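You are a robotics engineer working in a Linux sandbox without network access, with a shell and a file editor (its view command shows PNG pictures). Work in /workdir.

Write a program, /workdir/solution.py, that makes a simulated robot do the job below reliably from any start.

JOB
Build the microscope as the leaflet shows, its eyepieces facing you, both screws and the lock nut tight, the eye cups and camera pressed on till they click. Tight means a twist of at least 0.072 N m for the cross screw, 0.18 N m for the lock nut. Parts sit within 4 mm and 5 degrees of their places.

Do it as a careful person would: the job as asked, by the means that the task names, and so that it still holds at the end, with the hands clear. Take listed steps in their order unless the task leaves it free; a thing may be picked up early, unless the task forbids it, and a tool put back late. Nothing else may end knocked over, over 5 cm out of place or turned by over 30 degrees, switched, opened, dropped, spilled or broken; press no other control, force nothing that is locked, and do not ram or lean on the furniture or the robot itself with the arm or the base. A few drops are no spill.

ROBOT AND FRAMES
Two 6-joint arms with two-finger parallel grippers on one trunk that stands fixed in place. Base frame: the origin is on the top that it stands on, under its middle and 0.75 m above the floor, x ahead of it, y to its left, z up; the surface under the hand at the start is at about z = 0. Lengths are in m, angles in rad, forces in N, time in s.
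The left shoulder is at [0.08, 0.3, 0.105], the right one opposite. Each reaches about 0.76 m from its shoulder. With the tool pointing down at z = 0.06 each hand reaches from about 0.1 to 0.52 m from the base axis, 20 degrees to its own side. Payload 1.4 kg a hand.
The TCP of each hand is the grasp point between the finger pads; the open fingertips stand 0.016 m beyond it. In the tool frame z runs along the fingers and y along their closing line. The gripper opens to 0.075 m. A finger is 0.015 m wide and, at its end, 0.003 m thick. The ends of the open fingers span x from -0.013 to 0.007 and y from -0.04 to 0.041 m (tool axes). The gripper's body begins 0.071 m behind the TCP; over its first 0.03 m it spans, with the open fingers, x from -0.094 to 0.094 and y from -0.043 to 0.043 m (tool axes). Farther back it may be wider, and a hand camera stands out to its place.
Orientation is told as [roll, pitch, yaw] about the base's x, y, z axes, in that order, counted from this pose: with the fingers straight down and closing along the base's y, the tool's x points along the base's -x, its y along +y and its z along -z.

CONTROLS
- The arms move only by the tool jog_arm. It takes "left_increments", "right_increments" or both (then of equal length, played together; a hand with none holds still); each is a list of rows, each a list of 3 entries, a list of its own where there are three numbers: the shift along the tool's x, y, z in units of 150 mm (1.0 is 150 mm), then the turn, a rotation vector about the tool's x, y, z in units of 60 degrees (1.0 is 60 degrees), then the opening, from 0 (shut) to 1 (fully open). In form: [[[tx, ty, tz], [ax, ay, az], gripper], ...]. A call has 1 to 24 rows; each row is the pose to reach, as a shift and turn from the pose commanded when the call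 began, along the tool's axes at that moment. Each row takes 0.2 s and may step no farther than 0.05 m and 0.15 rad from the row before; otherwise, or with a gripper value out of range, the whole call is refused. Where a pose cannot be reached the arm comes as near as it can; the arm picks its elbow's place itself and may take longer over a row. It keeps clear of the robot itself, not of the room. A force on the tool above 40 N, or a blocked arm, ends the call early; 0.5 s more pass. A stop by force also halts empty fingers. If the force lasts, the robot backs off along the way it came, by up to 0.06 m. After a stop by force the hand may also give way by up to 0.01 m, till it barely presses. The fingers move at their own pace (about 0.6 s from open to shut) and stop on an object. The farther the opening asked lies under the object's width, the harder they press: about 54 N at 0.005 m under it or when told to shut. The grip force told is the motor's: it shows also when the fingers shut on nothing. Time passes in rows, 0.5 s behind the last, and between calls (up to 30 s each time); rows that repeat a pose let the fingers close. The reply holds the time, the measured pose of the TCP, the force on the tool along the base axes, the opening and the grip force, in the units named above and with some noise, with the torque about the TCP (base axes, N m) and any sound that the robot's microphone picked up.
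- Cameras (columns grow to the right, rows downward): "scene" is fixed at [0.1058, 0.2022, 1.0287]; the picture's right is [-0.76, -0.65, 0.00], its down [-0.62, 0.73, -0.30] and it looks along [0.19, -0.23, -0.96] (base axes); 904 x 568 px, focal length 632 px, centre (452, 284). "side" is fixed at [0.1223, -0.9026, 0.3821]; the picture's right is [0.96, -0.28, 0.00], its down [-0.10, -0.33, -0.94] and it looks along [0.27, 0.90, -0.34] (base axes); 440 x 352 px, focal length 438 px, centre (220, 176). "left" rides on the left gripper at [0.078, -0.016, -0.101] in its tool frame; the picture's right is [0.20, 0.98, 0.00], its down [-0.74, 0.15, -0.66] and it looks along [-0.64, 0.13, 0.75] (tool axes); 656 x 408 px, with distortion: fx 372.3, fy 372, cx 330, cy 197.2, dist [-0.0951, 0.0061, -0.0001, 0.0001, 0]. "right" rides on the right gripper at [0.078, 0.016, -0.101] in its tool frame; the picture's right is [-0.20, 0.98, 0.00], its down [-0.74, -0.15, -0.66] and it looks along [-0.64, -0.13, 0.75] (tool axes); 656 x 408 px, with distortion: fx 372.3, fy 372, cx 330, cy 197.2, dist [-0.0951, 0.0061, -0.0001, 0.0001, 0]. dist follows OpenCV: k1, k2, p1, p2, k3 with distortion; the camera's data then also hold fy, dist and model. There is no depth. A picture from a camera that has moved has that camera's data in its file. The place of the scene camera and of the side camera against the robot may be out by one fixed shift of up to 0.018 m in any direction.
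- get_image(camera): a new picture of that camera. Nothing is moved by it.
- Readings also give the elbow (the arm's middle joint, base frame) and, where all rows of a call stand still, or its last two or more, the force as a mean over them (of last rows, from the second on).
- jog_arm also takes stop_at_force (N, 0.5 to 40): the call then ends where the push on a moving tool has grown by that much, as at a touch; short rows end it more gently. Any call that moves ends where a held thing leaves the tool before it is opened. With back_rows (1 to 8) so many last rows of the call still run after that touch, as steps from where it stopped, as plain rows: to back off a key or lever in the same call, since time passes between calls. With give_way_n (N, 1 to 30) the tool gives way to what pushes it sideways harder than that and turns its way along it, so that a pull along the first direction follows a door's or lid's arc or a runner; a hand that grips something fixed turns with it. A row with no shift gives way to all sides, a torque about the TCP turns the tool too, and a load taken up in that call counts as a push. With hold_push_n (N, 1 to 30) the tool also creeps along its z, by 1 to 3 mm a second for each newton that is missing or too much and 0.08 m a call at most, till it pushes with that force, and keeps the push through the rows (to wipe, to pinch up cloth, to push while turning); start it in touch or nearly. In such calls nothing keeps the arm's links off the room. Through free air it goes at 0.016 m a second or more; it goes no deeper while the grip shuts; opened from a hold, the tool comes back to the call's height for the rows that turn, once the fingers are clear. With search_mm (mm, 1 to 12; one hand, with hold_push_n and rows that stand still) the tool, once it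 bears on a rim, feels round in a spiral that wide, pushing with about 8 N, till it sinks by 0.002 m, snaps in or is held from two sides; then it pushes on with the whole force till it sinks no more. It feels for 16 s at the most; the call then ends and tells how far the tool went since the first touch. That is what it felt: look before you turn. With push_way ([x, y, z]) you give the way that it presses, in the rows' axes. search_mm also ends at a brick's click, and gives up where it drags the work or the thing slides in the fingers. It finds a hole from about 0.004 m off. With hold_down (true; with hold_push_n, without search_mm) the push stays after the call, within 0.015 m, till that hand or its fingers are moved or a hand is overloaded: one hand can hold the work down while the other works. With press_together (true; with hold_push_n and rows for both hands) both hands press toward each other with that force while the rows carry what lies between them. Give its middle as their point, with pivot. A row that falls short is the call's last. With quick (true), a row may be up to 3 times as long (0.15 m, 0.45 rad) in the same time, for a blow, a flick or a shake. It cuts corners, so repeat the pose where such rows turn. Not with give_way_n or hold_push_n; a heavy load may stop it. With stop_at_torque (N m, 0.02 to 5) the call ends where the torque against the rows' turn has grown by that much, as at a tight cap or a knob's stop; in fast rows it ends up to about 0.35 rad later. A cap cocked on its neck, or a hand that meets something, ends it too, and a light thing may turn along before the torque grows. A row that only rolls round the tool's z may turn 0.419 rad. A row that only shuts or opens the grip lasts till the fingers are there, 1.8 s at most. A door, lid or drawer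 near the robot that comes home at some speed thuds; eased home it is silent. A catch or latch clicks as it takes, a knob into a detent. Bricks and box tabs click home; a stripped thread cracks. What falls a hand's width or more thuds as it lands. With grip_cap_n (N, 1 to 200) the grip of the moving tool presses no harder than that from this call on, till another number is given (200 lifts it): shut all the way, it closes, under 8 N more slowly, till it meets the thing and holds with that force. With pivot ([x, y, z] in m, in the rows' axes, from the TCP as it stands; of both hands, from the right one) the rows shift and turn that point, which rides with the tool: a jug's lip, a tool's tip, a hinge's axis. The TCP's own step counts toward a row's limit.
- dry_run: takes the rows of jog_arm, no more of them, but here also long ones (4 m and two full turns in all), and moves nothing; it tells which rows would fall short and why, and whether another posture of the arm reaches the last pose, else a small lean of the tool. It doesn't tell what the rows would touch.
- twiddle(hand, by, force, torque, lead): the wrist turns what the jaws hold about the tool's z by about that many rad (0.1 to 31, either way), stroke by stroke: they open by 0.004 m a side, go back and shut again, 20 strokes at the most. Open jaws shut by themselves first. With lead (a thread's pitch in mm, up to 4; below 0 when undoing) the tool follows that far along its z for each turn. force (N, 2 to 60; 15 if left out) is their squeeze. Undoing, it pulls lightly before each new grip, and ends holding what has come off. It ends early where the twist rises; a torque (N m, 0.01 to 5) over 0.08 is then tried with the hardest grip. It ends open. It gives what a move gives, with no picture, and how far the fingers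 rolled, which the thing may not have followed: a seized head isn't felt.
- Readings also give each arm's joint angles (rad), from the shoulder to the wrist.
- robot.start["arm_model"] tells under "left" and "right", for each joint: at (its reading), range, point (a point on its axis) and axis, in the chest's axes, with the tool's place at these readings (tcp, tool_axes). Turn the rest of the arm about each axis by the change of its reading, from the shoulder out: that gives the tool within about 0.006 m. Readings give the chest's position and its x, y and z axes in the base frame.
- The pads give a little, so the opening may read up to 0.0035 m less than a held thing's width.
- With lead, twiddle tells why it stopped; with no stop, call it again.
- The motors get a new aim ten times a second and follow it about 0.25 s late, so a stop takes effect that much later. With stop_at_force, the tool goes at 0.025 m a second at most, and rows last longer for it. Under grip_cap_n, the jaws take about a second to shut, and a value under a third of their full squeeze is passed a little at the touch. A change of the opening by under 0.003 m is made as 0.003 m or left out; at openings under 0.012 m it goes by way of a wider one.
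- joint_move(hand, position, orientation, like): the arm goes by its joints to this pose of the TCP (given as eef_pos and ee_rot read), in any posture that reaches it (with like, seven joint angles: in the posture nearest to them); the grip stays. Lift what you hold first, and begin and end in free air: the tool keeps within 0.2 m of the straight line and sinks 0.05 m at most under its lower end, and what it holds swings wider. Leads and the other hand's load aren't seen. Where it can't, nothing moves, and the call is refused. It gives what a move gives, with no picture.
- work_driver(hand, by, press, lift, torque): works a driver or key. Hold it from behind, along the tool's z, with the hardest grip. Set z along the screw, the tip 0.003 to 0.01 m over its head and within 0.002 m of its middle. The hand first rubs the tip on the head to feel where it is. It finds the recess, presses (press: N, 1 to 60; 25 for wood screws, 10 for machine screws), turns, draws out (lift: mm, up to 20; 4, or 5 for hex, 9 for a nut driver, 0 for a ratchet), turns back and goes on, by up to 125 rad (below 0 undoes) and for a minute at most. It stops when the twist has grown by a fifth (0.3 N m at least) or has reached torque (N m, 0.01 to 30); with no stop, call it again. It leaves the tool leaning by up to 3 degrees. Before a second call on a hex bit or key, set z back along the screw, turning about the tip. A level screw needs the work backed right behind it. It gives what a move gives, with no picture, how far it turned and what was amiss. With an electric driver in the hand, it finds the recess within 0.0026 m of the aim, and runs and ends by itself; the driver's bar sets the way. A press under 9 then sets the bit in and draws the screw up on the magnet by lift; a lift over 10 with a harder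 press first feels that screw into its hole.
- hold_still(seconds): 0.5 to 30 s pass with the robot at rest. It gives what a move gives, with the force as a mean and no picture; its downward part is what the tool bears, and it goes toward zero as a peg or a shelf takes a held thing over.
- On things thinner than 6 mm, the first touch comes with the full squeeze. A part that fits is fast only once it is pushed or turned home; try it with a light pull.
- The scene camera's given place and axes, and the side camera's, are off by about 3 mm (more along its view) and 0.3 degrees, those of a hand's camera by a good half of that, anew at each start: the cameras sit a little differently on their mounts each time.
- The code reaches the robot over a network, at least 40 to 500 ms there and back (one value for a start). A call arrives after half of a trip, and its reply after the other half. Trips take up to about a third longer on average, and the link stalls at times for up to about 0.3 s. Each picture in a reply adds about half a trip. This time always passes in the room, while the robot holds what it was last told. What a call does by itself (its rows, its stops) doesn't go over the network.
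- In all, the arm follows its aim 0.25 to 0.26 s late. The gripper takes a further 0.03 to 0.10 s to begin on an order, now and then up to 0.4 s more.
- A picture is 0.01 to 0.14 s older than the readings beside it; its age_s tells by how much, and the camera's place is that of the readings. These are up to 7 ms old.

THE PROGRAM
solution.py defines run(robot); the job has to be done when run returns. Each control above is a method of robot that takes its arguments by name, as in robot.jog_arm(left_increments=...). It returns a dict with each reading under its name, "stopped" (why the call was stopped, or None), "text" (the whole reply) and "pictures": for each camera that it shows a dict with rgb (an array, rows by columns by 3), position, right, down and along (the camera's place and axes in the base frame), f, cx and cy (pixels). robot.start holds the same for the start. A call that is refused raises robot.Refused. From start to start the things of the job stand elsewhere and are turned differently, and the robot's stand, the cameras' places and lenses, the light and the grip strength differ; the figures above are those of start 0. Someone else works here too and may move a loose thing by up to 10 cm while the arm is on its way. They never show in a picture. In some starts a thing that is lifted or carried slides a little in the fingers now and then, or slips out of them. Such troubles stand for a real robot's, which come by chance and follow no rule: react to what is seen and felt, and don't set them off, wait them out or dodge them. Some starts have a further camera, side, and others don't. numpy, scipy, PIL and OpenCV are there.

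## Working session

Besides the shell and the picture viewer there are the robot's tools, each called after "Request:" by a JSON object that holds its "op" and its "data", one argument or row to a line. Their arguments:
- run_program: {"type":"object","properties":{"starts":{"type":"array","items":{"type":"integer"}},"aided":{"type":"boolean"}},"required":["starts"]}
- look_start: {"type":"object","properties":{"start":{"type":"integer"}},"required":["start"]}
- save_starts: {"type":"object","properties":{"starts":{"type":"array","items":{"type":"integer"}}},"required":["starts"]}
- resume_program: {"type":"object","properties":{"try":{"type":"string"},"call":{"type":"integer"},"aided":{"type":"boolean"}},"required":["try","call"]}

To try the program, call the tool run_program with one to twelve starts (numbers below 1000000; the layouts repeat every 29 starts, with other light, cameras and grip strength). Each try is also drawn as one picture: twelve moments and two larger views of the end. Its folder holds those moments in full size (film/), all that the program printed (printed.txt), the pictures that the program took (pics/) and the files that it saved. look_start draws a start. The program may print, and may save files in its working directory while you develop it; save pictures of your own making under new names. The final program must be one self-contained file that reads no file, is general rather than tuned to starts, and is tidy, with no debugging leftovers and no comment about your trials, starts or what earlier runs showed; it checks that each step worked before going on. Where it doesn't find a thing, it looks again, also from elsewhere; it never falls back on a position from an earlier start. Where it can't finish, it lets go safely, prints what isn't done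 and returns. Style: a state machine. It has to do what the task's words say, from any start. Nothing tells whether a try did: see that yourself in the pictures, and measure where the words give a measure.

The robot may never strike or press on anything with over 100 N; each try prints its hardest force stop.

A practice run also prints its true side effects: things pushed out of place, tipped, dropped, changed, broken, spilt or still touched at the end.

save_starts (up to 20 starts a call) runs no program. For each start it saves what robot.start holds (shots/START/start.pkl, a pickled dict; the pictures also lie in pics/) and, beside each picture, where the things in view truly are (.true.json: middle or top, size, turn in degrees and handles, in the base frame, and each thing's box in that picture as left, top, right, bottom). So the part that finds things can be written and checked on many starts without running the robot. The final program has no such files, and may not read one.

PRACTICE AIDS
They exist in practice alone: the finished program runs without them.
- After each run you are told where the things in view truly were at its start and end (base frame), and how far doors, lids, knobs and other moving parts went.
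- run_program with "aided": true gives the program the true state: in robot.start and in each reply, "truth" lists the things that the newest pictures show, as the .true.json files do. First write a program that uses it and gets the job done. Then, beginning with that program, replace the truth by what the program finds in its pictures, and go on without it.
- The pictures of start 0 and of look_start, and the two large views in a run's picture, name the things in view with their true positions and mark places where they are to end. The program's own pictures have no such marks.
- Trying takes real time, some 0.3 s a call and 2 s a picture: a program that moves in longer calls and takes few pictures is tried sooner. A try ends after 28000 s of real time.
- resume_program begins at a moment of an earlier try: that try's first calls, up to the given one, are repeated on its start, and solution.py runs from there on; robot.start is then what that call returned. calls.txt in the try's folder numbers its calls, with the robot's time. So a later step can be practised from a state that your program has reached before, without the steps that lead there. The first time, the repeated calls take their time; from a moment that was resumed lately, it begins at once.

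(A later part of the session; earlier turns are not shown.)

```bash
cd /workdir; cat src/c_parts.py src/g_world.py
```

```text
from b_shape import *
# ---------------------------------------------------------------------------------------------
# The kit. Each part stands on its z = 0; its front is toward -y.

UP = np.array([0.0, 0, 1])
DOWN = np.diag([-1.0, 1, -1, 1])
LEANS = (0, 10, 20, 27, 33, 39, 45, 51, 57, 64, 72)


class Grip:
    """The tool's pose in a part's frame, and the width between the pads. They shut on a soft part only by squash."""

    def __init__(self, T, width, cost, lean, spot, squash):
        self.T, self.width, self.cost, self.lean, self.spot, self.squash = T, width, cost, lean, spot, squash

    def shifted(self, T):
        grip = copy.copy(self)
        grip.T = T
        return grip


def pinch(point, headings, width, cost=0.0, spots=((-1, 6),), leans=LEANS, frame=np.eye(4), squash=0.0):
    """Grips that close on a point of a part. A heading is the way the fingers lean; they close across it.

    A spot is the place (x, z) on the pads, in the tool frame, that meets the point."""
    return [Grip(frame @ mm(*point) @ rz(heading * DEG) @ ry(-lean * DEG) @ DOWN @ rz(flip) @ mm(-x, 0, -z),
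                 width * MM, cost + 0.01 * z, lean, np.array([x, 0, z]) * MM, squash * MM)
            for heading in headings for lean in leans for flip in (0, math.pi) for x, z in spots]


class Kind:
    """A kind of thing: its shape, how many turns leave it alike (0: all), its mass and its grips.

    gap is how near the fingers may come to other things when they take it."""

    def __init__(self, name, solids, folds, mass=0.0, grips=(), step=1.5, rests=(np.eye(4),), gap=0.8, blur=0.35):
        self.name, self.shape, self.folds, self.mass, self.gap = name, Shape(solids, step, blur), folds, mass, gap * MM
        self.grips, self.rests, self.colour = list(grips), rests, solids[0].colour
        self.colours = [2 * solid.colour + side for solid in solids[:2] for side in (0, 1)]
        self.turns = [rz(2 * math.pi * k / (folds or 24)) for k in range(folds or 24)]
        self.skin = np.vstack([solid.skin(6 * self.shape.step) for solid in solids])
        self.sizes = np.array([0.12 if self.colour in (STEEL, PINE) else 0.55, 2.0]) * self.shape.radius


def dots(z, d, x, y=0):
    """A pair of dark holes in a face."""
    return [Solid(BLACK, (z - 1, z + 0.05), d=d, at=(s * x, y), weight=3, ends=(1,)) for s in (1, -1)]


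def sleeve(colour, height):
    return Solid(colour, (0, height), box=(36, 32), hole=(24.5, 20.5), bevel=0.6)


SIDES, ENDS, ROUND = (90, -90), (0, 180), range(0, 360, 30)
TIPS = ((0, 12), (4, 12.5), (-3, 12.5))
CORNERS_OF_PADS = ((0, 13), (4, 13.5), (-3, 13.5))
LYING = mm(0, 0, 2.5) @ ry(83.5 * DEG)
OCULAR = mm(0, -43.5, 52) @ rx(45 * DEG)

BASE = Kind("base", [
    Solid(WHITE, (2.7, 18), box=(160, 200), corner=10.5, bevel=1.1),
    Solid(WHITE, (18, 21), d=69.5, bore=60.4, at=(0, -30), weight=0.5),
    Solid(WHITE, (18, 21), box=(91, 47), hole=(84.4, 40.3), at=(0, 60), weight=0.5), *dots(18, 4.2, 32, 60),
    *(Solid(GREY, (18, 28.8), d=5, at=(x, -6), bevel=1) for x in (46, -46))], 1, 1.0, step=2.5)
DISC = Kind("stage disc", [Solid(BLACK, (0, 7), d=60, bevel=0.5), Solid(BLACK, (3.1, 6.5), d=60.1, ends=(-1,))], 0, 0.03,
            pinch((0, 0, 5.5), [0], 60, spots=((0, 13.7), (4, 14), (-3, 14))))
CLIP = Kind("stage clip", [
    Solid(STEEL, (0, 17), d=12, bevel=0.4), Solid(BLACK, (16, 17.05), d=4.8, weight=2, ends=(1,)),
    Solid(STEEL, (7.4, 8.2), box=(29, 8.1), at=(19.5, 0), ends=(1,))], 1, 0.01,
    pinch((0, 0, 11), ENDS, 12, spots=((0, 9),)) + pinch((0, 0, 14), ROUND, 12, 0.3, TIPS[:1]), step=1)
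COLUMN = Kind("column", [
    Solid(STEEL, (0, 8), box=(84, 40), bevel=0.3, ends=(1,)), Solid(STEEL, (8, 165.5), box=(24, 20), bevel=0.4),
    Solid(STEEL, (165.5, 178.6), d=7.5, bevel=0.8), *dots(8, 5.2, 32)], 2, 0.4,
    [g for z, cost in ((150, 1.2), (115, 0.9), (80, 0.2), (50, 0))
     for g in pinch((0, 0, z), [0], 20, cost) + pinch((0, 0, z), [90], 24, cost)], step=2)
SCREW = Kind("screw", [Solid(STEEL, (0, 15), d=5, bevel=0.6), Solid(STEEL, (15, 18.9), d=8.6, bevel=0.9)], 0, 0.004,
             pinch((0, 0, 16.7), [0], 8.6, spots=CORNERS_OF_PADS, leans=LEANS + (83.5, 95, 105, 115, 125, 135))
             + pinch((9.4, 0, 3.2), [90], 19, 2.0, ((0, 13.8), (5, 14.2), (-4, 14.2)), frame=inv(LYING)),
             step=0.8, rests=[LYING], gap=-0.3, blur=0.9)
LONG = Kind("long spacer", [sleeve(BLACK, 70)], 2, 0.06,
            [g for ahead in (0, -8) for g in pinch((ahead, 0, 60), [0], 32) + pinch((0, ahead, 60), [90], 36)])
LAMP = Kind("ring lamp", [
    sleeve(GREY, 20), Solid(GREY, (0, 13.5), box=(22, 32), at=(0, -31.5), bevel=0.5),
    Solid(GREY, (0, 16), d=90, bore=56, at=(0, -90), bevel=0.5),
    Solid(YELLOW, (15, 16.1), d=78, bore=68, at=(0, -90), weight=0.6)], 1, 0.15,
    [g for y in (-4, -10) for g in pinch((0, y, 13), SIDES, 36, spots=((0, 9),), leans=LEANS + (16, 24))]
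    + [g for x in (36.5, -36.5) for g in pinch((x, -90, 10), SIDES, 17, 1.0, ((0, 10),))]
    + pinch((0, -126.5, 10), ENDS, 17, 1.5, ((0, 10),)), step=2)
SHORT = Kind("short spacer", [sleeve(RED, 20)], 2, 0.02,
             [g for ahead in (0, -8) for point, heading, width in (((ahead, 0, 13), 0, 32), ((0, ahead, 13), 90, 36))
              for g in pinch(point, [heading], width, spots=((-1, 9),))])
FOCUS = Kind("focus arm", [
    sleeve(WHITE, 50), Solid(WHITE, (0, 46), box=(38, 39), at=(0, -36.7), bevel=3),
    Solid(WHITE, (0, 15.8), d=64, bore=51, at=(0, -90), bevel=0.5),
    *(Solid(BLACK, (18.8, 33), d=32.4, frame=mm(0, -36.8, 24.3) @ ry(a * DEG), bevel=1) for a in SIDES)], 1, 0.25,
    pinch((0, -37, 27), SIDES, 66, spots=((-1, 4),)) + pinch((0, -2, 38), SIDES, 36, 0.2))
NUT = Kind("lock nut", [Solid(BLACK, (0, 17), d=32.3, bevel=1)], 0, 0.02, pinch((0, 0, 9), [0], 32, spots=((0, 11),)))
BARREL = Kind("zoom barrel", [
    Solid(BLACK, (0, 43.7), d=49.3, bevel=1), Solid(WHITE, (43.7, 56), d=58.3, bevel=0.5),
    Solid(BLACK, (56, 74.2), d=58.6, bevel=0.3), Solid(WHITE, (74.2, 91.5), d=58.3, bevel=2),
    Solid(STEEL, (91.5, 101.8), d=35.8, bevel=1), Solid(LENS, (101, 101.9), d=23.7, ends=(1,))], 0, 0.3,
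    pinch((0, 0, 78), [0], 58))
HEAD = Kind("binocular head", [
    Solid(WHITE, (0, 37.8), box=(56.5, 52.5), at=(0, 6.5), bevel=2), Solid(STEEL, (37.8, 47.7), d=20, at=(0, 14.5), bevel=1),
    Solid(WHITE, (-48, -28), box=(92, 27), frame=OCULAR, bevel=2), Solid(WHITE, (0, 18), box=(56.4, 20), at=(0, -23.5), bevel=1),
    *(Solid(BLACK, (-28, 0), d=28.2, bore=23.6, at=(x, 0), frame=OCULAR, bevel=0.3) for x in (31, -31))], 1, 0.25,
    pinch((0, 18, 27), SIDES, 56) + pinch((0, 14.5, 43.5), ROUND, 20, 0.5, TIPS[:1])
    + [g for x in (31, -31) for g in pinch((x, 0, -14), ROUND, 28.2, 1.0, leans=(0, 20, 39, 57, 75, 90), frame=OCULAR)])
EYEPIECE = Kind("eyepiece", [
    Solid(STEEL, (0, 20), d=23, bevel=0.6), Solid(BLACK, (20, 44.3), d=27.6, bevel=1.2),
    Solid(YELLOW, (25.2, 27.8), d=27.9, weight=0.5), Solid(LENS, (43, 44.5), d=18, ends=(1,))], 0, 0.03,
    pinch((0, 0, 34), [0], 27.6))
CUP = Kind("eye cup", [Solid(BLUE, (0, 16), d=34, bore=27.7, bevel=1), Solid(BLUE, (10, 12), d=28.6, bore=19.6)], 0, 0.01,
           pinch((0, 0, 9), [0], 34, spots=((0, 10),), squash=2.7), blur=0.6)
TUBE = Kind("camera tube", [Solid(STEEL, (0, 33.7), d=30, bevel=1), Solid(BLACK, (33.7, 41), d=21.6, bevel=1)], 0, 0.04,
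            pinch((0, 0, 23), [0], 30))
CAMERA = Kind("camera", [
    Solid(BLUE, (8, 44.5), box=(40.6, 40.6), bevel=2), Solid(BLACK, (0, 8), d=30, bevel=0.5),
    Solid(BLACK, (43, 44.6), box=(15.8, 5.7), weight=2, ends=(1,))], 2, 0.05, pinch((0, 0, 30), (0, 90), 40))

BLOCK = Kind("wooden block", [Solid(PINE, (0, 11.3), box=(64, 24), bevel=0.4), *dots(11.3, 4.9, 18)], 2)
LEAFLET = Kind("leaflet", [Solid(PAPER, (0, 297), box=(2, 420), frame=ry(30 * DEG)),
                           Solid(PAPER, (0, 1.5), box=(150, 420), at=(80, 0), weight=0)], 1, step=6)
STAND = Shape([Solid(BLACK, (0, 40), d=120), Solid(BLACK, (0, 900), d=50)], 50)
TRUNK = Shape([Solid(BLACK, (100, 1100), d=240, at=(-100, 0))], 50)
ARM_FOOT = Shape([Solid(BLACK, (0, 22), box=(80, 204)), Solid(BLACK, (0, 150), d=110)], 50)


class Thread:
    """A thread's travel and pitch, the twist that shows it is tight, the squeeze, and the fingertips' height on its head."""

    def __init__(self, travel, pitch, twist, squeeze, over):
        self.travel, self.pitch, self.twist, self.squeeze, self.over = travel * MM, pitch * MM, twist, squeeze, over * MM


class Step:
    """A part's place on another one, how deep it goes into or over it, and how far short the hand may let go.

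    A part that spins is free to turn in its seat."""

    def __init__(self, name, kind, carrier, seat, depth, short=0.0, thread=None, clicks=False, spins=False):
        self.name, self.kind, self.carrier, self.seat = name, kind, carrier, seat
        self.depth, self.short, self.thread, self.clicks, self.spins = depth * MM, short * MM, thread, clicks, spins
        self.highest = thread.travel + 4 * MM if thread else 3.5 * MM if clicks else 2.2 * MM
        self.play = spread(0.25 * MM, np.array([0.3, 0.3, 4 if spins else 0.7 if kind.folds else 0.1]))

    def offset(self, thing):
        """How far a thing on the carrier is off its place."""
        return min((twist(inv(self.seat @ turn) @ thing.local) for turn in self.kind.turns), key=lambda x: abs(x[5]))

    def place(self, thing, carrier):
        """Takes a part to lie about as it does when it is let go in its seat."""
        A = adjoint(pose(thing.shape.centre))
        doubt = A @ spread(1.5 * MM, np.array([2, 2, 3 if self.kind.folds else 0.1])) @ A.T
        thing.reset(carrier, self.seat @ shift(0, 0, self.thread.travel if self.thread else 0), doubt)
        thing.known = True

    def is_home(self, thing):
        offset = self.offset(thing)
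        return offset[2] < self.highest and norm(offset[:2]) < 3 * MM and norm(offset[3:5]) < (12 if self.thread else 4) * DEG

    def seat_in_belief(self, thing):
        """Takes a part to sit as it should. One that spins keeps the heading that was seen."""
        heading, doubt = 0.0, self.play.copy()
        if self.spins:
            heading, doubt[5, 5] = self.offset(thing)[5], thing.doubt(thing.parent)[5, 5]
        thing.reset(thing.parent, self.seat @ rz(heading), doubt)
        thing.play = self.play


SWING = math.atan2(24, 46)
STEPS = [
    Step("stage disc", DISC, "base", mm(0, -30, 18), 3, short=1.5),
    Step("left clip", CLIP, "base", mm(-46, -6, 18) @ rz(-SWING), 11, spins=True),
    Step("right clip", CLIP, "base", mm(46, -6, 18) @ rz(math.pi + SWING), 11, spins=True),
    Step("column", COLUMN, "base", mm(0, 60, 18), 3),
    Step("left screw", SCREW, "base", mm(-32, 60, 11), 15, 7.5, Thread(5, 0.8, 0.08, 55, -1.6)),
    Step("right screw", SCREW, "base", mm(32, 60, 11), 15, 7.5, Thread(5, 0.8, 0.08, 55, -1.6)),
    Step("long spacer", LONG, "column", mm(0, 0, 8), 157.5),
    Step("ring lamp", LAMP, "column", mm(0, 0, 78), 87.5),
    Step("short spacer", SHORT, "column", mm(0, 0, 98), 67.5),
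    Step("focus arm", FOCUS, "column", mm(0, 0, 118), 47.5),
    Step("lock nut", NUT, "column", mm(0, 0, 168), 10.6, 9, Thread(9, 1.25, 0.2, 25, 4)),
    Step("zoom barrel", BARREL, "focus arm", mm(0, -90, -28), 44),
    Step("binocular head", HEAD, "zoom barrel", mm(0, 0, 91.7), 10, spins=True),
    Step("left eyepiece", EYEPIECE, "binocular head", OCULAR @ mm(-31, 0, -20), 20),
    Step("right eyepiece", EYEPIECE, "binocular head", OCULAR @ mm(31, 0, -20), 20),
    Step("left eye cup", CUP, "binocular head", OCULAR @ mm(-31, 0, 16), 8, clicks=True),
    Step("right eye cup", CUP, "binocular head", OCULAR @ mm(31, 0, 16), 8, clicks=True),
    Step("camera tube", TUBE, "binocular head", mm(0, 14.5, 37.8), 10),
    Step("camera", CAMERA, "binocular head", mm(0, 14.5, 71.5), 7.5, clicks=True, spins=True),
]
from f_belief import *
# ---------------------------------------------------------------------------------------------
# The things on the table, followed from picture to picture.

HOVER = 17 * MM


def on_table(T, metres, degrees):
    """The covariance of a thing that rests on the table and may slide and turn there."""
    A = adjoint(inv(T) @ shift(T[0, 3], T[1, 3], 0))
    return A @ spread((metres, metres, 0.05 * MM), np.array([0.03, 0.03, degrees])) @ A.T


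def loosely(shape, metres, degrees):
    """The covariance of a thing that may shift any way and turn about its middle."""
    A = adjoint(pose(shape.centre))
    return A @ spread(metres, degrees) @ A.T


class Thing(Frame):
    """A part or fixture.

    grain is the finest pixel size at which its kind has been checked, play how it may move in its seat,
    and rise the way by which it comes free."""

    def __init__(self, belief, kind):
        super().__init__(belief, None, np.eye(4), np.zeros((6, 6)))
        self.kind, self.shape, self.known, self.grain = kind, kind.shape, False, math.inf
        self.play, self.rise = np.zeros((6, 6)), UP * HOVER

    @property
    def loose(self):
        return self.parent is None and not any(getattr(other, "parent", None) is self for other in self.belief.members)

    def put(self, T, metres, degrees):
        self.reset(None, T, on_table(T, metres, degrees if self.kind.folds or T[2, 2] < 0.9 else 0.1))
        self.known, self.rise = True, UP * HOVER

    def relabel(self, T):
        """Takes a pose that leaves the thing alike as its pose."""
        A, P = adjoint(inv(T) @ self.T), self.belief.P
        self.local = self.local @ inv(self.T) @ T
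        P[self.slot] = A @ P[self.slot]
        P[:, self.slot] = P[:, self.slot] @ A.T

    def nudged(self):
        """The covariance of an unnoticed push or slip."""
        if self.parent is None:
            return on_table(self.T, 5 * MM, 6 if self.kind.folds or self.T[2, 2] < 0.9 else 0.1)
        return loosely(self.shape, 3 * MM, np.array([4, 4, 6 if self.kind.folds else 0.1]))


class View:
    """A picture, the camera that took it, and how well each thing was seen in it."""

    def __init__(self, picture, camera):
        self.picture, self.camera = picture, camera
        self.quality, self.amount = {}, {}

    def shows(self, thing):
        return self.quality.get(thing, 0.0) > SEEN

    def lacks(self, thing):
        return thing in self.quality and self.amount[thing] > 20 and not self.shows(thing)


SEEN = 0.45
ROBOT = [(STAND, np.eye(4))] + [(ARM_FOOT, shift(x, y, 0)) for x, y, _ in ROOT.values()]


def note(*words):
    pass


def desc(stance):
    return ""


class Table:
    """A map of where the table has been seen bare, where something unknown lies on it, and how smooth it has looked."""

    CELL, CORNER, SIZE, CLUTTER = 5 * MM, np.array([-0.06, -0.9]), (160, 300), 0.028

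    def __init__(self):
        self.points = np.c_[np.indices(self.SIZE).reshape(2, -1).T * self.CELL + self.CORNER, np.zeros(np.prod(self.SIZE))]
        self.bare, self.taken = np.zeros(self.SIZE, bool), np.zeros(self.SIZE, bool)
        self.room, self.smoothness = np.ones(self.SIZE), np.zeros(self.SIZE, int)

    def spacing(self, mask):
        return cv2.distanceTransform(mask.astype(np.uint8), cv2.DIST_L2, 5).clip(0, 200) * self.CELL

    def mark(self, bare, taken, marred, things):
        self.smoothness = np.clip(self.smoothness + np.where(marred, -2, bare).reshape(self.SIZE), -3, 1)
        named = np.zeros(self.SIZE, np.uint8)
        for thing in things:
            cells = (apply(thing.T, thing.kind.skin)[:, :2] - self.CORNER) / self.CELL
            cv2.fillConvexPoly(named, cv2.convexHull(np.round(cells[:, ::-1]).astype(np.int32)), 1)
        self.bare |= bare.reshape(self.SIZE)
        self.taken = (self.taken | taken.reshape(self.SIZE)) & (self.spacing(named == 0) > 0.02)
        self.room = self.spacing(self.bare | ~self.taken)

    def distances(self, points):
        """How far points are from the table and from the unknown things on it."""
        i, j = np.clip(np.round((points[:, :2] - self.CORNER) / self.CELL).astype(int), 0, np.array(self.SIZE) - 1).T
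        return np.minimum(points[:, 2], np.hypot(self.room[i, j], np.maximum(points[:, 2] - self.CLUTTER, 0)))

    def clear_points(self, radius):
        x, y, _ = self.points.T
        return self.points[(self.spacing(self.smoothness > 0).ravel() > radius) & (x > 0.05) & (x < 0.62)][::3]

    def shun(self, point):
        self.smoothness[(np.linalg.norm(self.points[:, :2] - point[:2], axis=1) < 0.02).reshape(self.SIZE)] = -3


class World:
    def __init__(self, start):
        self.belief = Belief()
        self.tools = {hand: Tool(self.belief, hand, inverse(hand, told_pose(start, hand))) for hand in HANDS}
        self.cameras = {hand: tool.camera for hand, tool in self.tools.items()}
        self.cameras["scene"] = Frame(self.belief, None, camera_pose(start["pictures"]["scene"]), spread(10 * MM, 0.5))
        self.things = [Thing(self.belief, kind) for kind in [BASE, *(step.kind for step in STEPS), BLOCK, LEAFLET, LEAFLET]]
        self.base, self.table, self.refused, self.clicked = self.things[0], Table(), [], False
        self.mirages = []
        self.rng = np.random.default_rng(0)
        self.blanks = {hand: Picture(start["pictures"][hand]) for hand in HANDS}

    def listen(self, reply):
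        self.clicked |= any(line.startswith("heard") and ("click" in line or "snap" in line) for line in reply["text"].splitlines())

    def refuses(self, hand, q):
        """Whether an attempt has failed at about these joint angles."""
        return any(hand == other and np.abs(q - p).max() < 0.2 for other, p in self.refused)

    def doubt_in(self, thing):
        """Gives up a thing's place. It will take a better match to find it there again."""
        thing.known = False
        if thing.kind is SCREW:
            self.mirages.append(thing.T[:3, 3])

    def was_misled(self, kind, T):
        return kind is SCREW and any(norm(place - T[:3, 3]) < 0.02 for place in self.mirages)

    def known(self):
        return [thing for thing in self.things if thing.known]

    def movable(self):
        return [thing for thing in self.known() if thing.loose and thing.kind.grips]

    def built(self):
        return [thing for thing in self.known() if thing is self.base or isinstance(thing.parent, Thing)]

    def may_hold(self, place):
        """Whether a place is near enough to the base for a part of its kit to lie there."""
        return abs(place[1] - self.base.T[1, 3]) < 0.52 if self.base.known else place[1] < 0.45

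    def unknown_height(self):
        """How high the tallest part stands that has not been found."""
        return max([t.shape.high[2] for t in self.things[:-3] if not t.known], default=0.0)

    def hide_fingers(self, picture, hand, opening):
        for hull in finger_hulls(hand, opening):
            picture.cover(apply(inv(self.cameras[hand].local), hull), 4, picture.free)

    def blank(self, hand, opening):
        """A picture that only tells which part of a hand camera's view the fingers leave free."""
        picture = copy.copy(self.blanks[hand])
        picture.free = picture.free.copy()
        self.hide_fingers(picture, hand, opening)
        return picture

    def view(self, data, name):
        """Makes a view of a camera's picture, with the robot masked out."""
        picture, camera = Picture(data), self.cameras[name]
        back = inv(camera.T)
        for hand, tool in self.tools.items():
            if hand == name:
                self.hide_fingers(picture, hand, tool.width)
            else:
                picture.cover_balls(moved(back, tool.balls(tool.q, tool.width)))
        return View(picture, camera)

    def fit(self, view, thing, extra=0.0):
        back = inv(view.camera.T)
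        bodies = [(t.shape, t.T) for t in [thing] + [t for t in view.amount if t is not thing and t.known]] + ROBOT
        return Fit(view.picture, [(shape, back @ T) for shape, T in bodies], thing.doubt(view.camera) + extra)

    def observe(self, view, thing, steady=False):
        """Fits a thing to a view and corrects the belief by it. A steady thing is sought farther off only if it isn't seen."""
        best, tool = self.fit(view, thing), view.camera.parent
        view.amount[thing] = best.amount
        if best.amount < 6:
            return
        if best.solve().quality < (SEEN if steady else 0.7) and best.amount > 15 and not isinstance(thing.parent, Thing):
            wide = self.fit(view, thing, thing.nudged()).solve()
            moves = best.edges.jacobian(view.picture, best.guess) @ (wide.x - best.x)
            if wide.quality > max(best.quality + 0.15, 0.7 if steady else 0.55) and np.abs(moves).max() > 2.5:
                note("  nudged", thing.kind.name, best.quality, wide.quality, wide.x)
                thing.loosen(thing.nudged())
                if tool and not any(view.shows(t) and t.parent is not tool for t in view.quality):
                    tool.loosen(6 * tool.wobble())
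                best = wide
        view.quality[thing] = best.quality if best.misfit < 40 else 0.0
        if view.shows(thing):
            self.belief.observe(thing.against(view.camera)[1], *best.information())

    def seek(self, view, thing, poses, doubt):
        """Tries a thing that is seen badly at other poses against its parent."""
        local, found = thing.local, [(max(0.55, view.quality.get(thing, 0.0) + 0.15), None)]
        for thing.local in poses:
            fit = self.fit(view, thing, doubt)
            if fit.amount > 15:
                found.append((fit.solve().quality, thing.local @ nudge(fit.x)))
        quality, T = max(found, key=lambda f: f[0])
        thing.local = local if T is None else T
        note("  sought", thing.kind.name, view.quality.get(thing), max([f[0] for f in found[1:]], default=0), twist(inv(local) @ thing.local))
        if T is not None:
            thing.loosen(doubt)
            self.observe(view, thing)

    def follow(self, view, steady=None):
        """Fits the known things to a view, the plainest first."""
        back = inv(view.camera.T)
        view.amount = {t: 0.0 for t in self.known() if view.picture.may_show(apply(back @ t.T, t.shape.centre), t.shape.radius)}
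        amounts = {t: self.fit(view, t).amount * (3 if t.kind is BASE else 1) for t in view.amount if t.kind is not LEAFLET}
        for thing in sorted(amounts, key=lambda t: -amounts[t]):
            self.observe(view, thing, thing is steady)
        return view
```

```bash
cd /workdir; cat src/j_arm.py src/m_turn.py src/n_base.py
```

```text
from i_plan import *
# ---------------------------------------------------------------------------------------------
# Moving an arm. Goals are true poses of the tool; what is sent is in terms of its readings.

FULL = 75 * MM


class Trouble(Exception):
    """Something has not gone as planned."""

    weight = 1


class Stuck(Trouble):
    """No way to go on is found among the things as they are believed to stand."""

    weight = 4


class Lost(Trouble):
    """A thing is not where it was believed to be."""

    def __init__(self, thing):
        super().__init__("the %s is not in its place" % thing.kind.name)
        self.thing = thing


class Arm:
    def __init__(self, robot, world, hand):
        self.robot, self.world, self.hand, self.tool = robot, world, hand, world.tools[hand]
        self.aim = self.told = told_pose(robot.start, hand)
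        self.opening, self.cap, self.reply, self.holding = FULL, 200, robot.start, 0.0
        self.lead, self.camera_offsets, self.grasp = np.zeros(6), [], None
        self.read_picture(robot.start["pictures"][hand])

    def read_picture(self, data):
        """A picture's camera data are a newer reading of the pose, with a small fixed offset."""
        T = camera_pose(data) @ inv(MOUNT[self.hand])
        self.camera_offsets.append(T[:3, 3] - told_pose(self.reply, self.hand)[:3, 3])
        self.told = pose(-np.median(self.camera_offsets, 0)) @ T
        self.tool.read(self.told)

    @property
    def held(self):
        return next((thing for thing in self.world.known() if thing.parent is self.tool), None)

    @property
    def force(self):
        return np.array(self.reply[self.hand + "_wrist_force"])

    def play(self, goals, **options):
        """Sends poses as rows, and tells whether all of them were played."""
        poses = [self.aim]
        for T in goals:
            x = twist(inv(poses[-1]) @ T)
            n = int(max(norm(x[:3]) / 0.045, norm(x[3:]) / 0.14)) + 1
            poses += [poses[-1] @ nudge(x * (i + 1) / n) for i in range(n)]
        for k in range(1, len(poses), 20):
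            steps = [twist(inv(self.aim) @ T) for T in poses[k:k + 20]]
            rows = [[(x[:3] / 0.15).tolist(), (x[3:] / (60 * DEG)).tolist(), self.opening / FULL] for x in steps]
            self.reply = self.robot.jog_arm(**{self.hand + "_increments": rows}, **options)
            azimuths = np.array([wrist_azimuth(self.hand, T) for T in poses[k:k + 20]])
            swings = [a for a in azimuths[-1] - azimuths if abs(a) > 0.6 * DEG]
            self.aim, self.told = poses[k:k + 20][-1], told_pose(self.reply, self.hand)
            self.tool.read(self.told, swings[-1] if swings else 0.0)
            self.tool.width = self.reply[self.hand + "_gripper_width"]
            self.world.listen(self.reply)
            if self.held and self.tool.width < self.holding - 4 * MM:
                self.aim, self.lead = self.told, np.zeros(6)
                raise Lost(self.held)
            if self.reply["stopped"] or "out of reach" in self.reply["text"] or "would meet" in self.reply["text"]:
                self.aim, self.lead = self.told, np.zeros(6)
                return False
        return True

    def joints_for(self, T):
        q = self.tool.joints_for(T)
        if joint_room(q) < -0.03:
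            raise Trouble("the %s arm does not reach" % self.hand)
        return q

    def command(self, T, push=None):
        """The pose to ask for so that the tool truly comes to T, and there pushes with the fingertips if it is to."""
        q = self.joints_for(T)
        X = forward(self.hand, q if push is None else np.clip(q + self.tool.leading(q, FINGERTIP, push), JOINT_LOW, JOINT_HIGH))
        return pose(X[:3, 3] + self.lead[:3], rotation(self.lead[3:]) @ X[:3, :3])

    def glide(self, goals, pace=0.01, **options):
        """Goes along straight lines through the goals, by pace metres a row."""
        poses = []
        for start, T in zip([self.tool.T] + goals, goals):
            x = twist(inv(start) @ T)
            n = int(max(norm(x[:3]) / pace, norm(x[3:]) / min(10 * pace, 0.12))) + 1
            poses += [self.command(between(start, T, (k + 1) / n)) for k in range(n)]
        return self.play(poses, **options)

    def settle(self, T, tolerance, point=(0, 0, 0), axis=UP):
        """Creeps to T till a point of the tool is within tolerance of its place there, and less nearly along an axis.

        Small shifts come out more exactly than turns do, so the tool is turned only where it has to be.
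        Where something holds it up, it doesn't push on."""
        tries = []
        for _ in range(8):
            q, place = self.joints_for(T), apply(self.told, point)
            X = forward(self.hand, q)
            error, turn = apply(X, point) - place, rotvec(X[:3, :3] @ self.told[:3, :3].T)
            turn = 0.8 * turn * (norm(turn) > 0.5 * DEG + 5 * tolerance)
            if norm(error - 0.5 * axis * (axis @ error)) < tolerance and not turn.any() or norm(self.aim[:3, 3] - X[:3, 3]) > 0.025:
                break
            tries.append((norm(error), self.aim))
            if len(tries) > 2 and 1 * MM < tries[-1][0] > 0.6 * tries[-3][0]:
                note("   held up", error * 1000)
                self.play([tries[-3][1]])
                break
            swing = wrist_azimuth(self.hand, pose(error) @ self.told) - self.tool.q[0]
            q[0] += (self.tool.slack + math.copysign(Tool.PLAY, swing)) * (abs(swing) > 0.04 * DEG)
            self.play([pose(apply(forward(self.hand, q), point) - place) @ about(place, nudge(np.r_[0, 0, 0, turn])) @ self.aim])
        self.keep_aim(T)

    def keep_aim(self, T):
        """Takes the present command as the one that brings the tool to T."""
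        X = forward(self.hand, self.joints_for(T))
        self.lead = np.r_[self.aim[:3, 3] - X[:3, 3], rotvec(self.aim[:3, :3] @ X[:3, :3].T)]

    def travel(self, q, opening=None, floor=0.0):
        """Goes to these joint readings on a path that is clear of everything."""
        held = self.held
        space = Space(self.world, self.hand, [(t.shape, t.T) for t in self.world.known() if t is not held], floor=floor)
        if held:
            path = space.path(self.tool.q, q, self.tool.width, apply(held.local, held.kind.skin))
        else:
            self.opening = self.opening if opening is None else opening
            path = space.path(self.tool.q, q, max(self.opening, self.tool.width))
        if path is None:
            self.world.refused.append((self.hand, q))
            raise Trouble("the %s arm finds no free path" % self.hand)
        poses, start = [], inverse(self.hand, self.aim)
        for a, b in zip([self.tool.q if start is None else start] + path, path):
            poses += joint_rows(self.hand, a, b)
        self.lead = np.zeros(6)
        if not self.play(poses) and np.abs(self.tool.q - q).max() > 0.06:
            self.world.refused.append((self.hand, q))
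            raise Trouble("the %s arm was stopped on its way" % self.hand)
        self.aim = between(self.aim, self.told, 0.25)

    def grip(self, opening, cap=None, then=(), **options):
        """Opens or shuts the fingers, then goes on through some poses. Gives the width."""
        self.opening = opening
        if cap is not None and cap != self.cap:
            self.cap = options["grip_cap_n"] = cap
        self.play([self.aim, *then], **options)
        return self.tool.width


def joint_rows(hand, a, b):
    """Tool poses along a line of joint angles, with a gentle start and end."""
    frames = [forward(hand, a + (b - a) * s) for s in np.linspace(0, 1, 13)]
    steps = np.array([twist(inv(A) @ B) for A, B in zip(frames, frames[1:])])
    rows = 12 * max(np.linalg.norm(steps[:, :3], axis=1).max() / 0.04, np.linalg.norm(steps[:, 3:], axis=1).max() / 0.125)
    speeds = np.r_[0.25, 0.6, np.ones(max(math.ceil(rows - 1.7), 0)), 0.55, 0.22, 0.08] if rows > 0.35 else np.ones(1)
    return [forward(hand, a + (b - a) * s) for s in np.cumsum(speeds) / speeds.sum()]
from l_fit import *
# ---------------------------------------------------------------------------------------------
# Running a screw or a nut down. The tool can't stand upright over either, so the leaning hand
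# pinches the head and swings round the thread's axis, stroke by stroke. Its pads are the clutch.


class Swing:
    """A way to hold a head, and the angles round its axis between which the hand is free to go."""

    def __init__(self, hand, lean, flip):
        self.hand, self.lean, self.flip, self.first, self.last = hand, lean, flip, 0.0, 0.0

    @property
    def middle(self):
        return (self.first + self.last) / 2

    @property
    def size(self):
        return self.first - self.last

    def shortened(self, size):
        swing, half = copy.copy(self), min(size, self.size) / 2
        swing.first, swing.last = self.middle + half, self.middle - half
        return swing


class Turning:
    def __init__(self, hands, step, carrier, thing):
        self.hands, self.step, self.carrier, self.thing = hands, step, carrier, thing
        self.head, self.thread = step.kind.shape.solids[-1], step.thread
        self.opening = 2 * self.head.outer[0] + 6 * MM
        self.arm = None

    def goal(self, swing, angle, height):
        """The tool's pose, with the fingers' lowest corner on the axis, for a head that stands so high."""
        corner = self.head.T[2, 3] - self.head.height + max(height, 0) + self.thread.over
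        return (self.carrier.T @ self.step.seat @ rz(angle) @ shift(0, 0, corner)
                @ ry(-swing.lean) @ DOWN @ rz(swing.flip) @ mm(6 if swing.flip else -7, 0, -16))

    def plan(self, ignored=()):
        """The swing that is longest, and easy on the joints."""
        planner, angles, options = Planner(self.hands.world, self.thing, ignored), np.arange(360, 0, -4) * DEG, []

        def free(swing, angle):
            poses = [self.goal(swing, angle, height) for height in (2 * MM, self.thread.travel + 8 * MM)]
            return (all(planner.strain(swing.hand, T) < math.inf for T in poses)
                    and planner.crowding(swing.hand, poses, self.opening + 7 * MM) < math.inf)

        for swing in [Swing(hand, lean * DEG, flip) for hand in HANDS for lean in (*LEANS[1:-1], 15, 54) for flip in (0, math.pi)]:
            marks = [free(swing, angle) for angle in angles] * 2
            count, k = max(((marks[k:k + 30] + [False]).index(False), k) for k in range(len(angles)))
            swing.first, swing.last = angles[k], angles[k] - (count - 1) * 4 * DEG
            options.append((count * (1 if swing.hand == "right" else 0.7) - 3 * swing.lean, swing))
        return max(options, key=lambda option: option[0])[1]

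    def clearing(self):
        """An errand that takes a part away, if the swing is short and would be clearly longer for it."""
        world = self.hands.world
        loose, now = world.movable(), self.plan()
        swing = now if now.size > 22 * DEG else self.plan(loose)
        note("swing", now.size / DEG, swing.size / DEG)
        if swing.size - now.size < 10 * DEG:
            return None
        tool = world.tools[swing.hand]
        balls = np.vstack([tool.balls(tool.rough_joints(self.goal(swing, angle, 2 * MM)), self.opening + 7 * MM)
                           for angle in np.linspace(swing.first, swing.last, 8)])
        return removal(world, [thing for thing in loose if thing is not self.thing and touches(thing, balls, BODY_GAP)], balls)

    def approach(self, swing, height):
        """Brings the open fingers to the head, at the start of the swing."""
        arm, middle = self.arm, swing.middle
        arm.travel(arm.joints_for(self.goal(swing, middle, height + HOVER)), self.opening)
        for level, tolerance in ((height + 9 * MM, 1 * MM), (max(height, 4 * MM), 0.6 * MM)):
            self.hands.look(arm.hand, self.thing)
            arm.glide([self.goal(swing, middle, level)], 3 * MM)
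            arm.settle(self.goal(swing, middle, level), tolerance, FINGERTIP)
        arm.glide([self.goal(swing, angle, height) for angle in np.linspace(middle, swing.first, 6)], 0.012)

    def rows(self, swing, height, push=0.0):
        angles = np.linspace(swing.first, swing.last, int(swing.size / 0.135) + 2)
        return [self.arm.command(shift(0, 0, -push * (angle < swing.first)) @ self.goal(swing, angle, height)) for angle in angles]

    def holds_head(self):
        return abs(self.arm.tool.width - 2 * self.head.outer[0]) < 2.5 * MM

    def stroke(self, swing, height, push):
        """Pinches the head, swings ahead, lets go and swings back. Tells whether it "turned", "stopped" or "missed"."""
        arm, rows, lead = self.arm, self.rows(swing, height, push), self.arm.lead
        arm.grip(0, self.thread.squeeze, rows[1:], stop_at_torque=self.thread.twist)
        stopped, held = arm.reply["stopped"], self.holds_head()
        note("  stroke", height * 1e3, arm.tool.width, arm.force, np.array(arm.reply[arm.hand + "_wrist_torque"]), twist(inv(self.goal(swing, swing.last, height)) @ arm.tool.T))
        reached = min(range(len(rows)), key=lambda k: norm(rows[k] - arm.aim))
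        arm.grip(self.opening, then=rows[max(reached - 1, 0)::-1])
        error = apply(self.goal(swing, swing.first, height), FINGERTIP) - apply(arm.tool.T, FINGERTIP)
        arm.lead = np.clip(lead + np.r_[0.3 * error[:2], np.zeros(4)], -0.02, 0.02)
        if not held or norm(error) > 4 * MM or stopped and "torque" not in stopped:
            note("  missed", held, error * 1e3, stopped)
            return "missed"
        return "stopped" if stopped else "turned"

    def leave(self, swing, height):
        self.thing.reset(self.carrier, self.step.seat @ shift(0, 0, max(height, 0)), spread(np.array([0.1, 0.1, 1.5]) * MM, 0.1))
        self.arm.glide([self.goal(swing, swing.first, height + 7 * MM), self.goal(swing, swing.middle, height + HOVER)], 6 * MM)

    def run_down(self, swing, height):
        """Turns till two strokes running meet the twist or one misses. Gives the head's height and whether it was the twist."""
        each, results = 1.1 * swing.size / (2 * math.pi) * self.thread.pitch, []
        self.approach(swing, height)
        while "missed" not in results and results[-2:] != ["stopped"] * 2 and len(results) < 40:
            results.append(self.stroke(swing, height, 1.5 * MM * (height > self.thread.travel - 3 * each)))
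            height = max(height - each * (results[-1] == "turned"), 0.0)
        self.leave(swing, height)
        return height, results[-2:] == ["stopped"] * 2

    def pull_tight(self, swing):
        """Lets the pads slip on the head in two short strokes, and tells whether they had hold of it."""
        arm, held = self.arm, []
        swing = swing.shortened(24 * DEG)
        self.approach(swing, 0.0)
        rows, lead = self.rows(swing, 0.0), arm.lead
        for _ in range(2):
            arm.grip(0, self.thread.squeeze)
            held.append(self.holds_head() and arm.play(rows[1:]))
            note("  firm", held[-1], arm.tool.width, arm.force, np.array(arm.reply[arm.hand + "_wrist_torque"]), twist(inv(self.goal(swing, swing.last, 0)) @ arm.tool.T))
            arm.grip(self.opening, then=rows[-2::-1] if held[-1] else rows[:1])
        arm.lead = lead
        self.leave(swing, 0.0)
        return any(held)

    def run(self, again):
        """Runs the head down till it meets the twist and is seen to be down, then pulls it tight."""
        swing = self.plan()
        if swing.size < 10 * DEG:
            raise Stuck("no hand has room to turn the %s" % self.step.name)
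        self.arm = self.hands.use(swing.hand)
        height = float(np.clip(self.step.offset(self.thing)[2], 0, self.thread.travel)) if again else self.thread.travel
        for _ in range(10):
            height, met = self.run_down(swing, height)
            if met:
                self.hands.examine(self.thing, self.step, 1)
                height = float(np.clip(self.step.offset(self.thing)[2], 0, self.thread.travel))
                if height < 1.8 * MM and self.pull_tight(swing):
                    return
        raise Trouble("the %s does not get tight" % self.step.name)
from m_turn import *
# ---------------------------------------------------------------------------------------------
# Turning the base on the table. The column, once screwed on, is the handle.

FACING_STEP = next(step for step in STEPS if step.name == "right screw")
BASE_RIM = np.array([(x, y, 12, 11) for x in np.linspace(-69.5, 69.5, 9) for y in np.linspace(-89.5, 89.5, 11)]) * MM


def misheading(base):
    """The turn that makes the base face the robot."""
    return (math.pi / 2 - yaw_of(base.T)) % (2 * math.pi) - math.pi


class Facing:
    LIFT = 7

    def __init__(self, hands, column):
        self.hands, self.world, self.base, self.column = hands, hands.world, hands.world.base, column
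        self.loose = self.world.movable()
        self.planner = Planner(self.world, column, self.loose + self.world.built())
        options = [(self.cost(poses), poses) for poses in self.courses()]
        cost, self.poses = min(options, key=lambda option: option[0])
        self.stance, self.count = max(self.holds(), key=lambda hold: hold[1] + 0.05 * hold[0].grip.lean - hold[0].cost, default=(None, 0))
        note("facing", cost, len(self.poses), self.count, self.stance and desc(self.stance))
        if cost == math.inf or self.count < min(4, len(self.poses)):
            raise Stuck("there is no room to turn the base")

    def courses(self):
        """Lists of poses by which the base first slides, then turns."""
        T, angle = self.base.T, misheading(self.base)
        for x in (0.32, 0.34, 0.36, np.clip(T[0, 3], 0.31, 0.37)):
            for dy in (0, -0.02, 0.02, -0.04, 0.04):
                way = np.array([x - T[0, 3], dy, 0])
                slid = [pose(way * s) @ T for s in np.linspace(0, 1, round(norm(way) / 0.01) + 1)]
                for turn in [angle] + [angle - math.copysign(2 * math.pi, angle)] * (abs(angle) > 2.5):
                    yield slid + [slid[-1] @ rz(a) for a in np.linspace(0, turn, int(abs(turn) / 0.08) + 2)[1:]]

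    def swept(self, poses):
        return np.vstack([moved(T, BASE_RIM) for T in poses[::-2]])

    def cost(self, poses):
        balls = self.swept(poses)
        room = min(self.world.table.distances(balls[:, :3] + UP * 0.015).min() - 0.011,
                   *(shape.distance(apply(inv(T), balls[:, :3])).min() - 0.011 for shape, T in self.planner.others + ROBOT))
        return math.inf if room < 6 * MM else sum(touches(thing, balls, 0.012) for thing in self.loose) + 0.05 * len(poses) + 0.03 / room

    def holds(self):
        """The stances at the column with nearly level fingers, each with the number of poses that the hand can follow."""
        near, back = Planner(self.world, self.column, self.loose), inv(self.base.T)

        def free(stance, T):
            poses = [T @ back @ X for X in stance.poses[-4::3]]
            return (all(self.planner.strain(stance.hand, X) < math.inf for X in poses)
                    and self.planner.crowding(stance.hand, poses, stance.opening) < math.inf)

        for hand in HANDS:
            for grip in (grip for grip in near.grips if grip.lean > 40 and grip.T[2, 3] < 0.1):
                for option in near.reaches(hand, self.column.T, grip, UP * MM):
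                    stance = near.stance(hand, self.column.T, grip, UP * MM, [option])
                    if stance:
                        yield stance.against(self.column), next((k for k, T in enumerate(self.poses) if not free(stance, T)), len(self.poses))

    def clearing(self):
        """An errand that takes a part out of the way of the base or the hand, if one is in it."""
        tool, held = self.world.tools[self.stance.hand], self.column.local @ self.stance.grip.T
        balls = np.vstack([self.swept(self.poses)] + [tool.balls(tool.rough_joints(T @ held), self.stance.opening) for T in self.poses[:self.count:2]])
        things = [thing for thing in self.loose if touches(thing, balls, 0.01)]
        errand = removal(self.world, things, balls)
        if things and not errand:
            raise Stuck("there is no room to turn the base")
        return errand

    def stroke(self):
        """Takes the base as far along its course as the hand can go, bearing a part of its weight."""
        base, seat = self.base, self.column.local
        arm = self.hands.seize(self.column, self.stance)
        self.column.reset(base, seat, self.column.play)
        held, way = inv(base.T) @ arm.tool.T, base.T[:3, :3].T @ self.stance.way
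        poses = [between(A, B, s) for A, B in zip(self.poses, self.poses[1:self.count]) for s in (0.5, 1)]
        rows = [arm.command(T @ held, UP * min(2 + 2 * k, self.LIFT)) for k, T in enumerate(self.poses[:1] * 2 + poses)]
        arm.play(rows + rows[-1:])
        note("base turned", arm.tool.width, arm.force, np.array(arm.reply[arm.hand + "_wrist_torque"]), twist(inv(self.poses[self.count - 1] @ held) @ arm.tool.T))
        T = arm.tool.T @ inv(held)
        base.put(shift(*T[:2, 3], 0) @ rz(yaw_of(T)), 4 * MM, 4)
        arm.glide([base.T @ held] * 2)
        arm.grip(self.stance.opening)
        arm.glide([pose(base.T[:3, :3] @ way * APPROACH) @ arm.tool.T], 8 * MM)
        self.hands.look(arm.hand)
        view = self.hands.inspect(base.T[:3, 3], lambda ray: ray[2], arm.hand, (0.3, 0.35, 0.26))
        if not view.shows(base):
            self.world.seek(view, base, self.poses[:self.count], base.nudged())
        if not view.shows(base):
            raise Lost(base)
```

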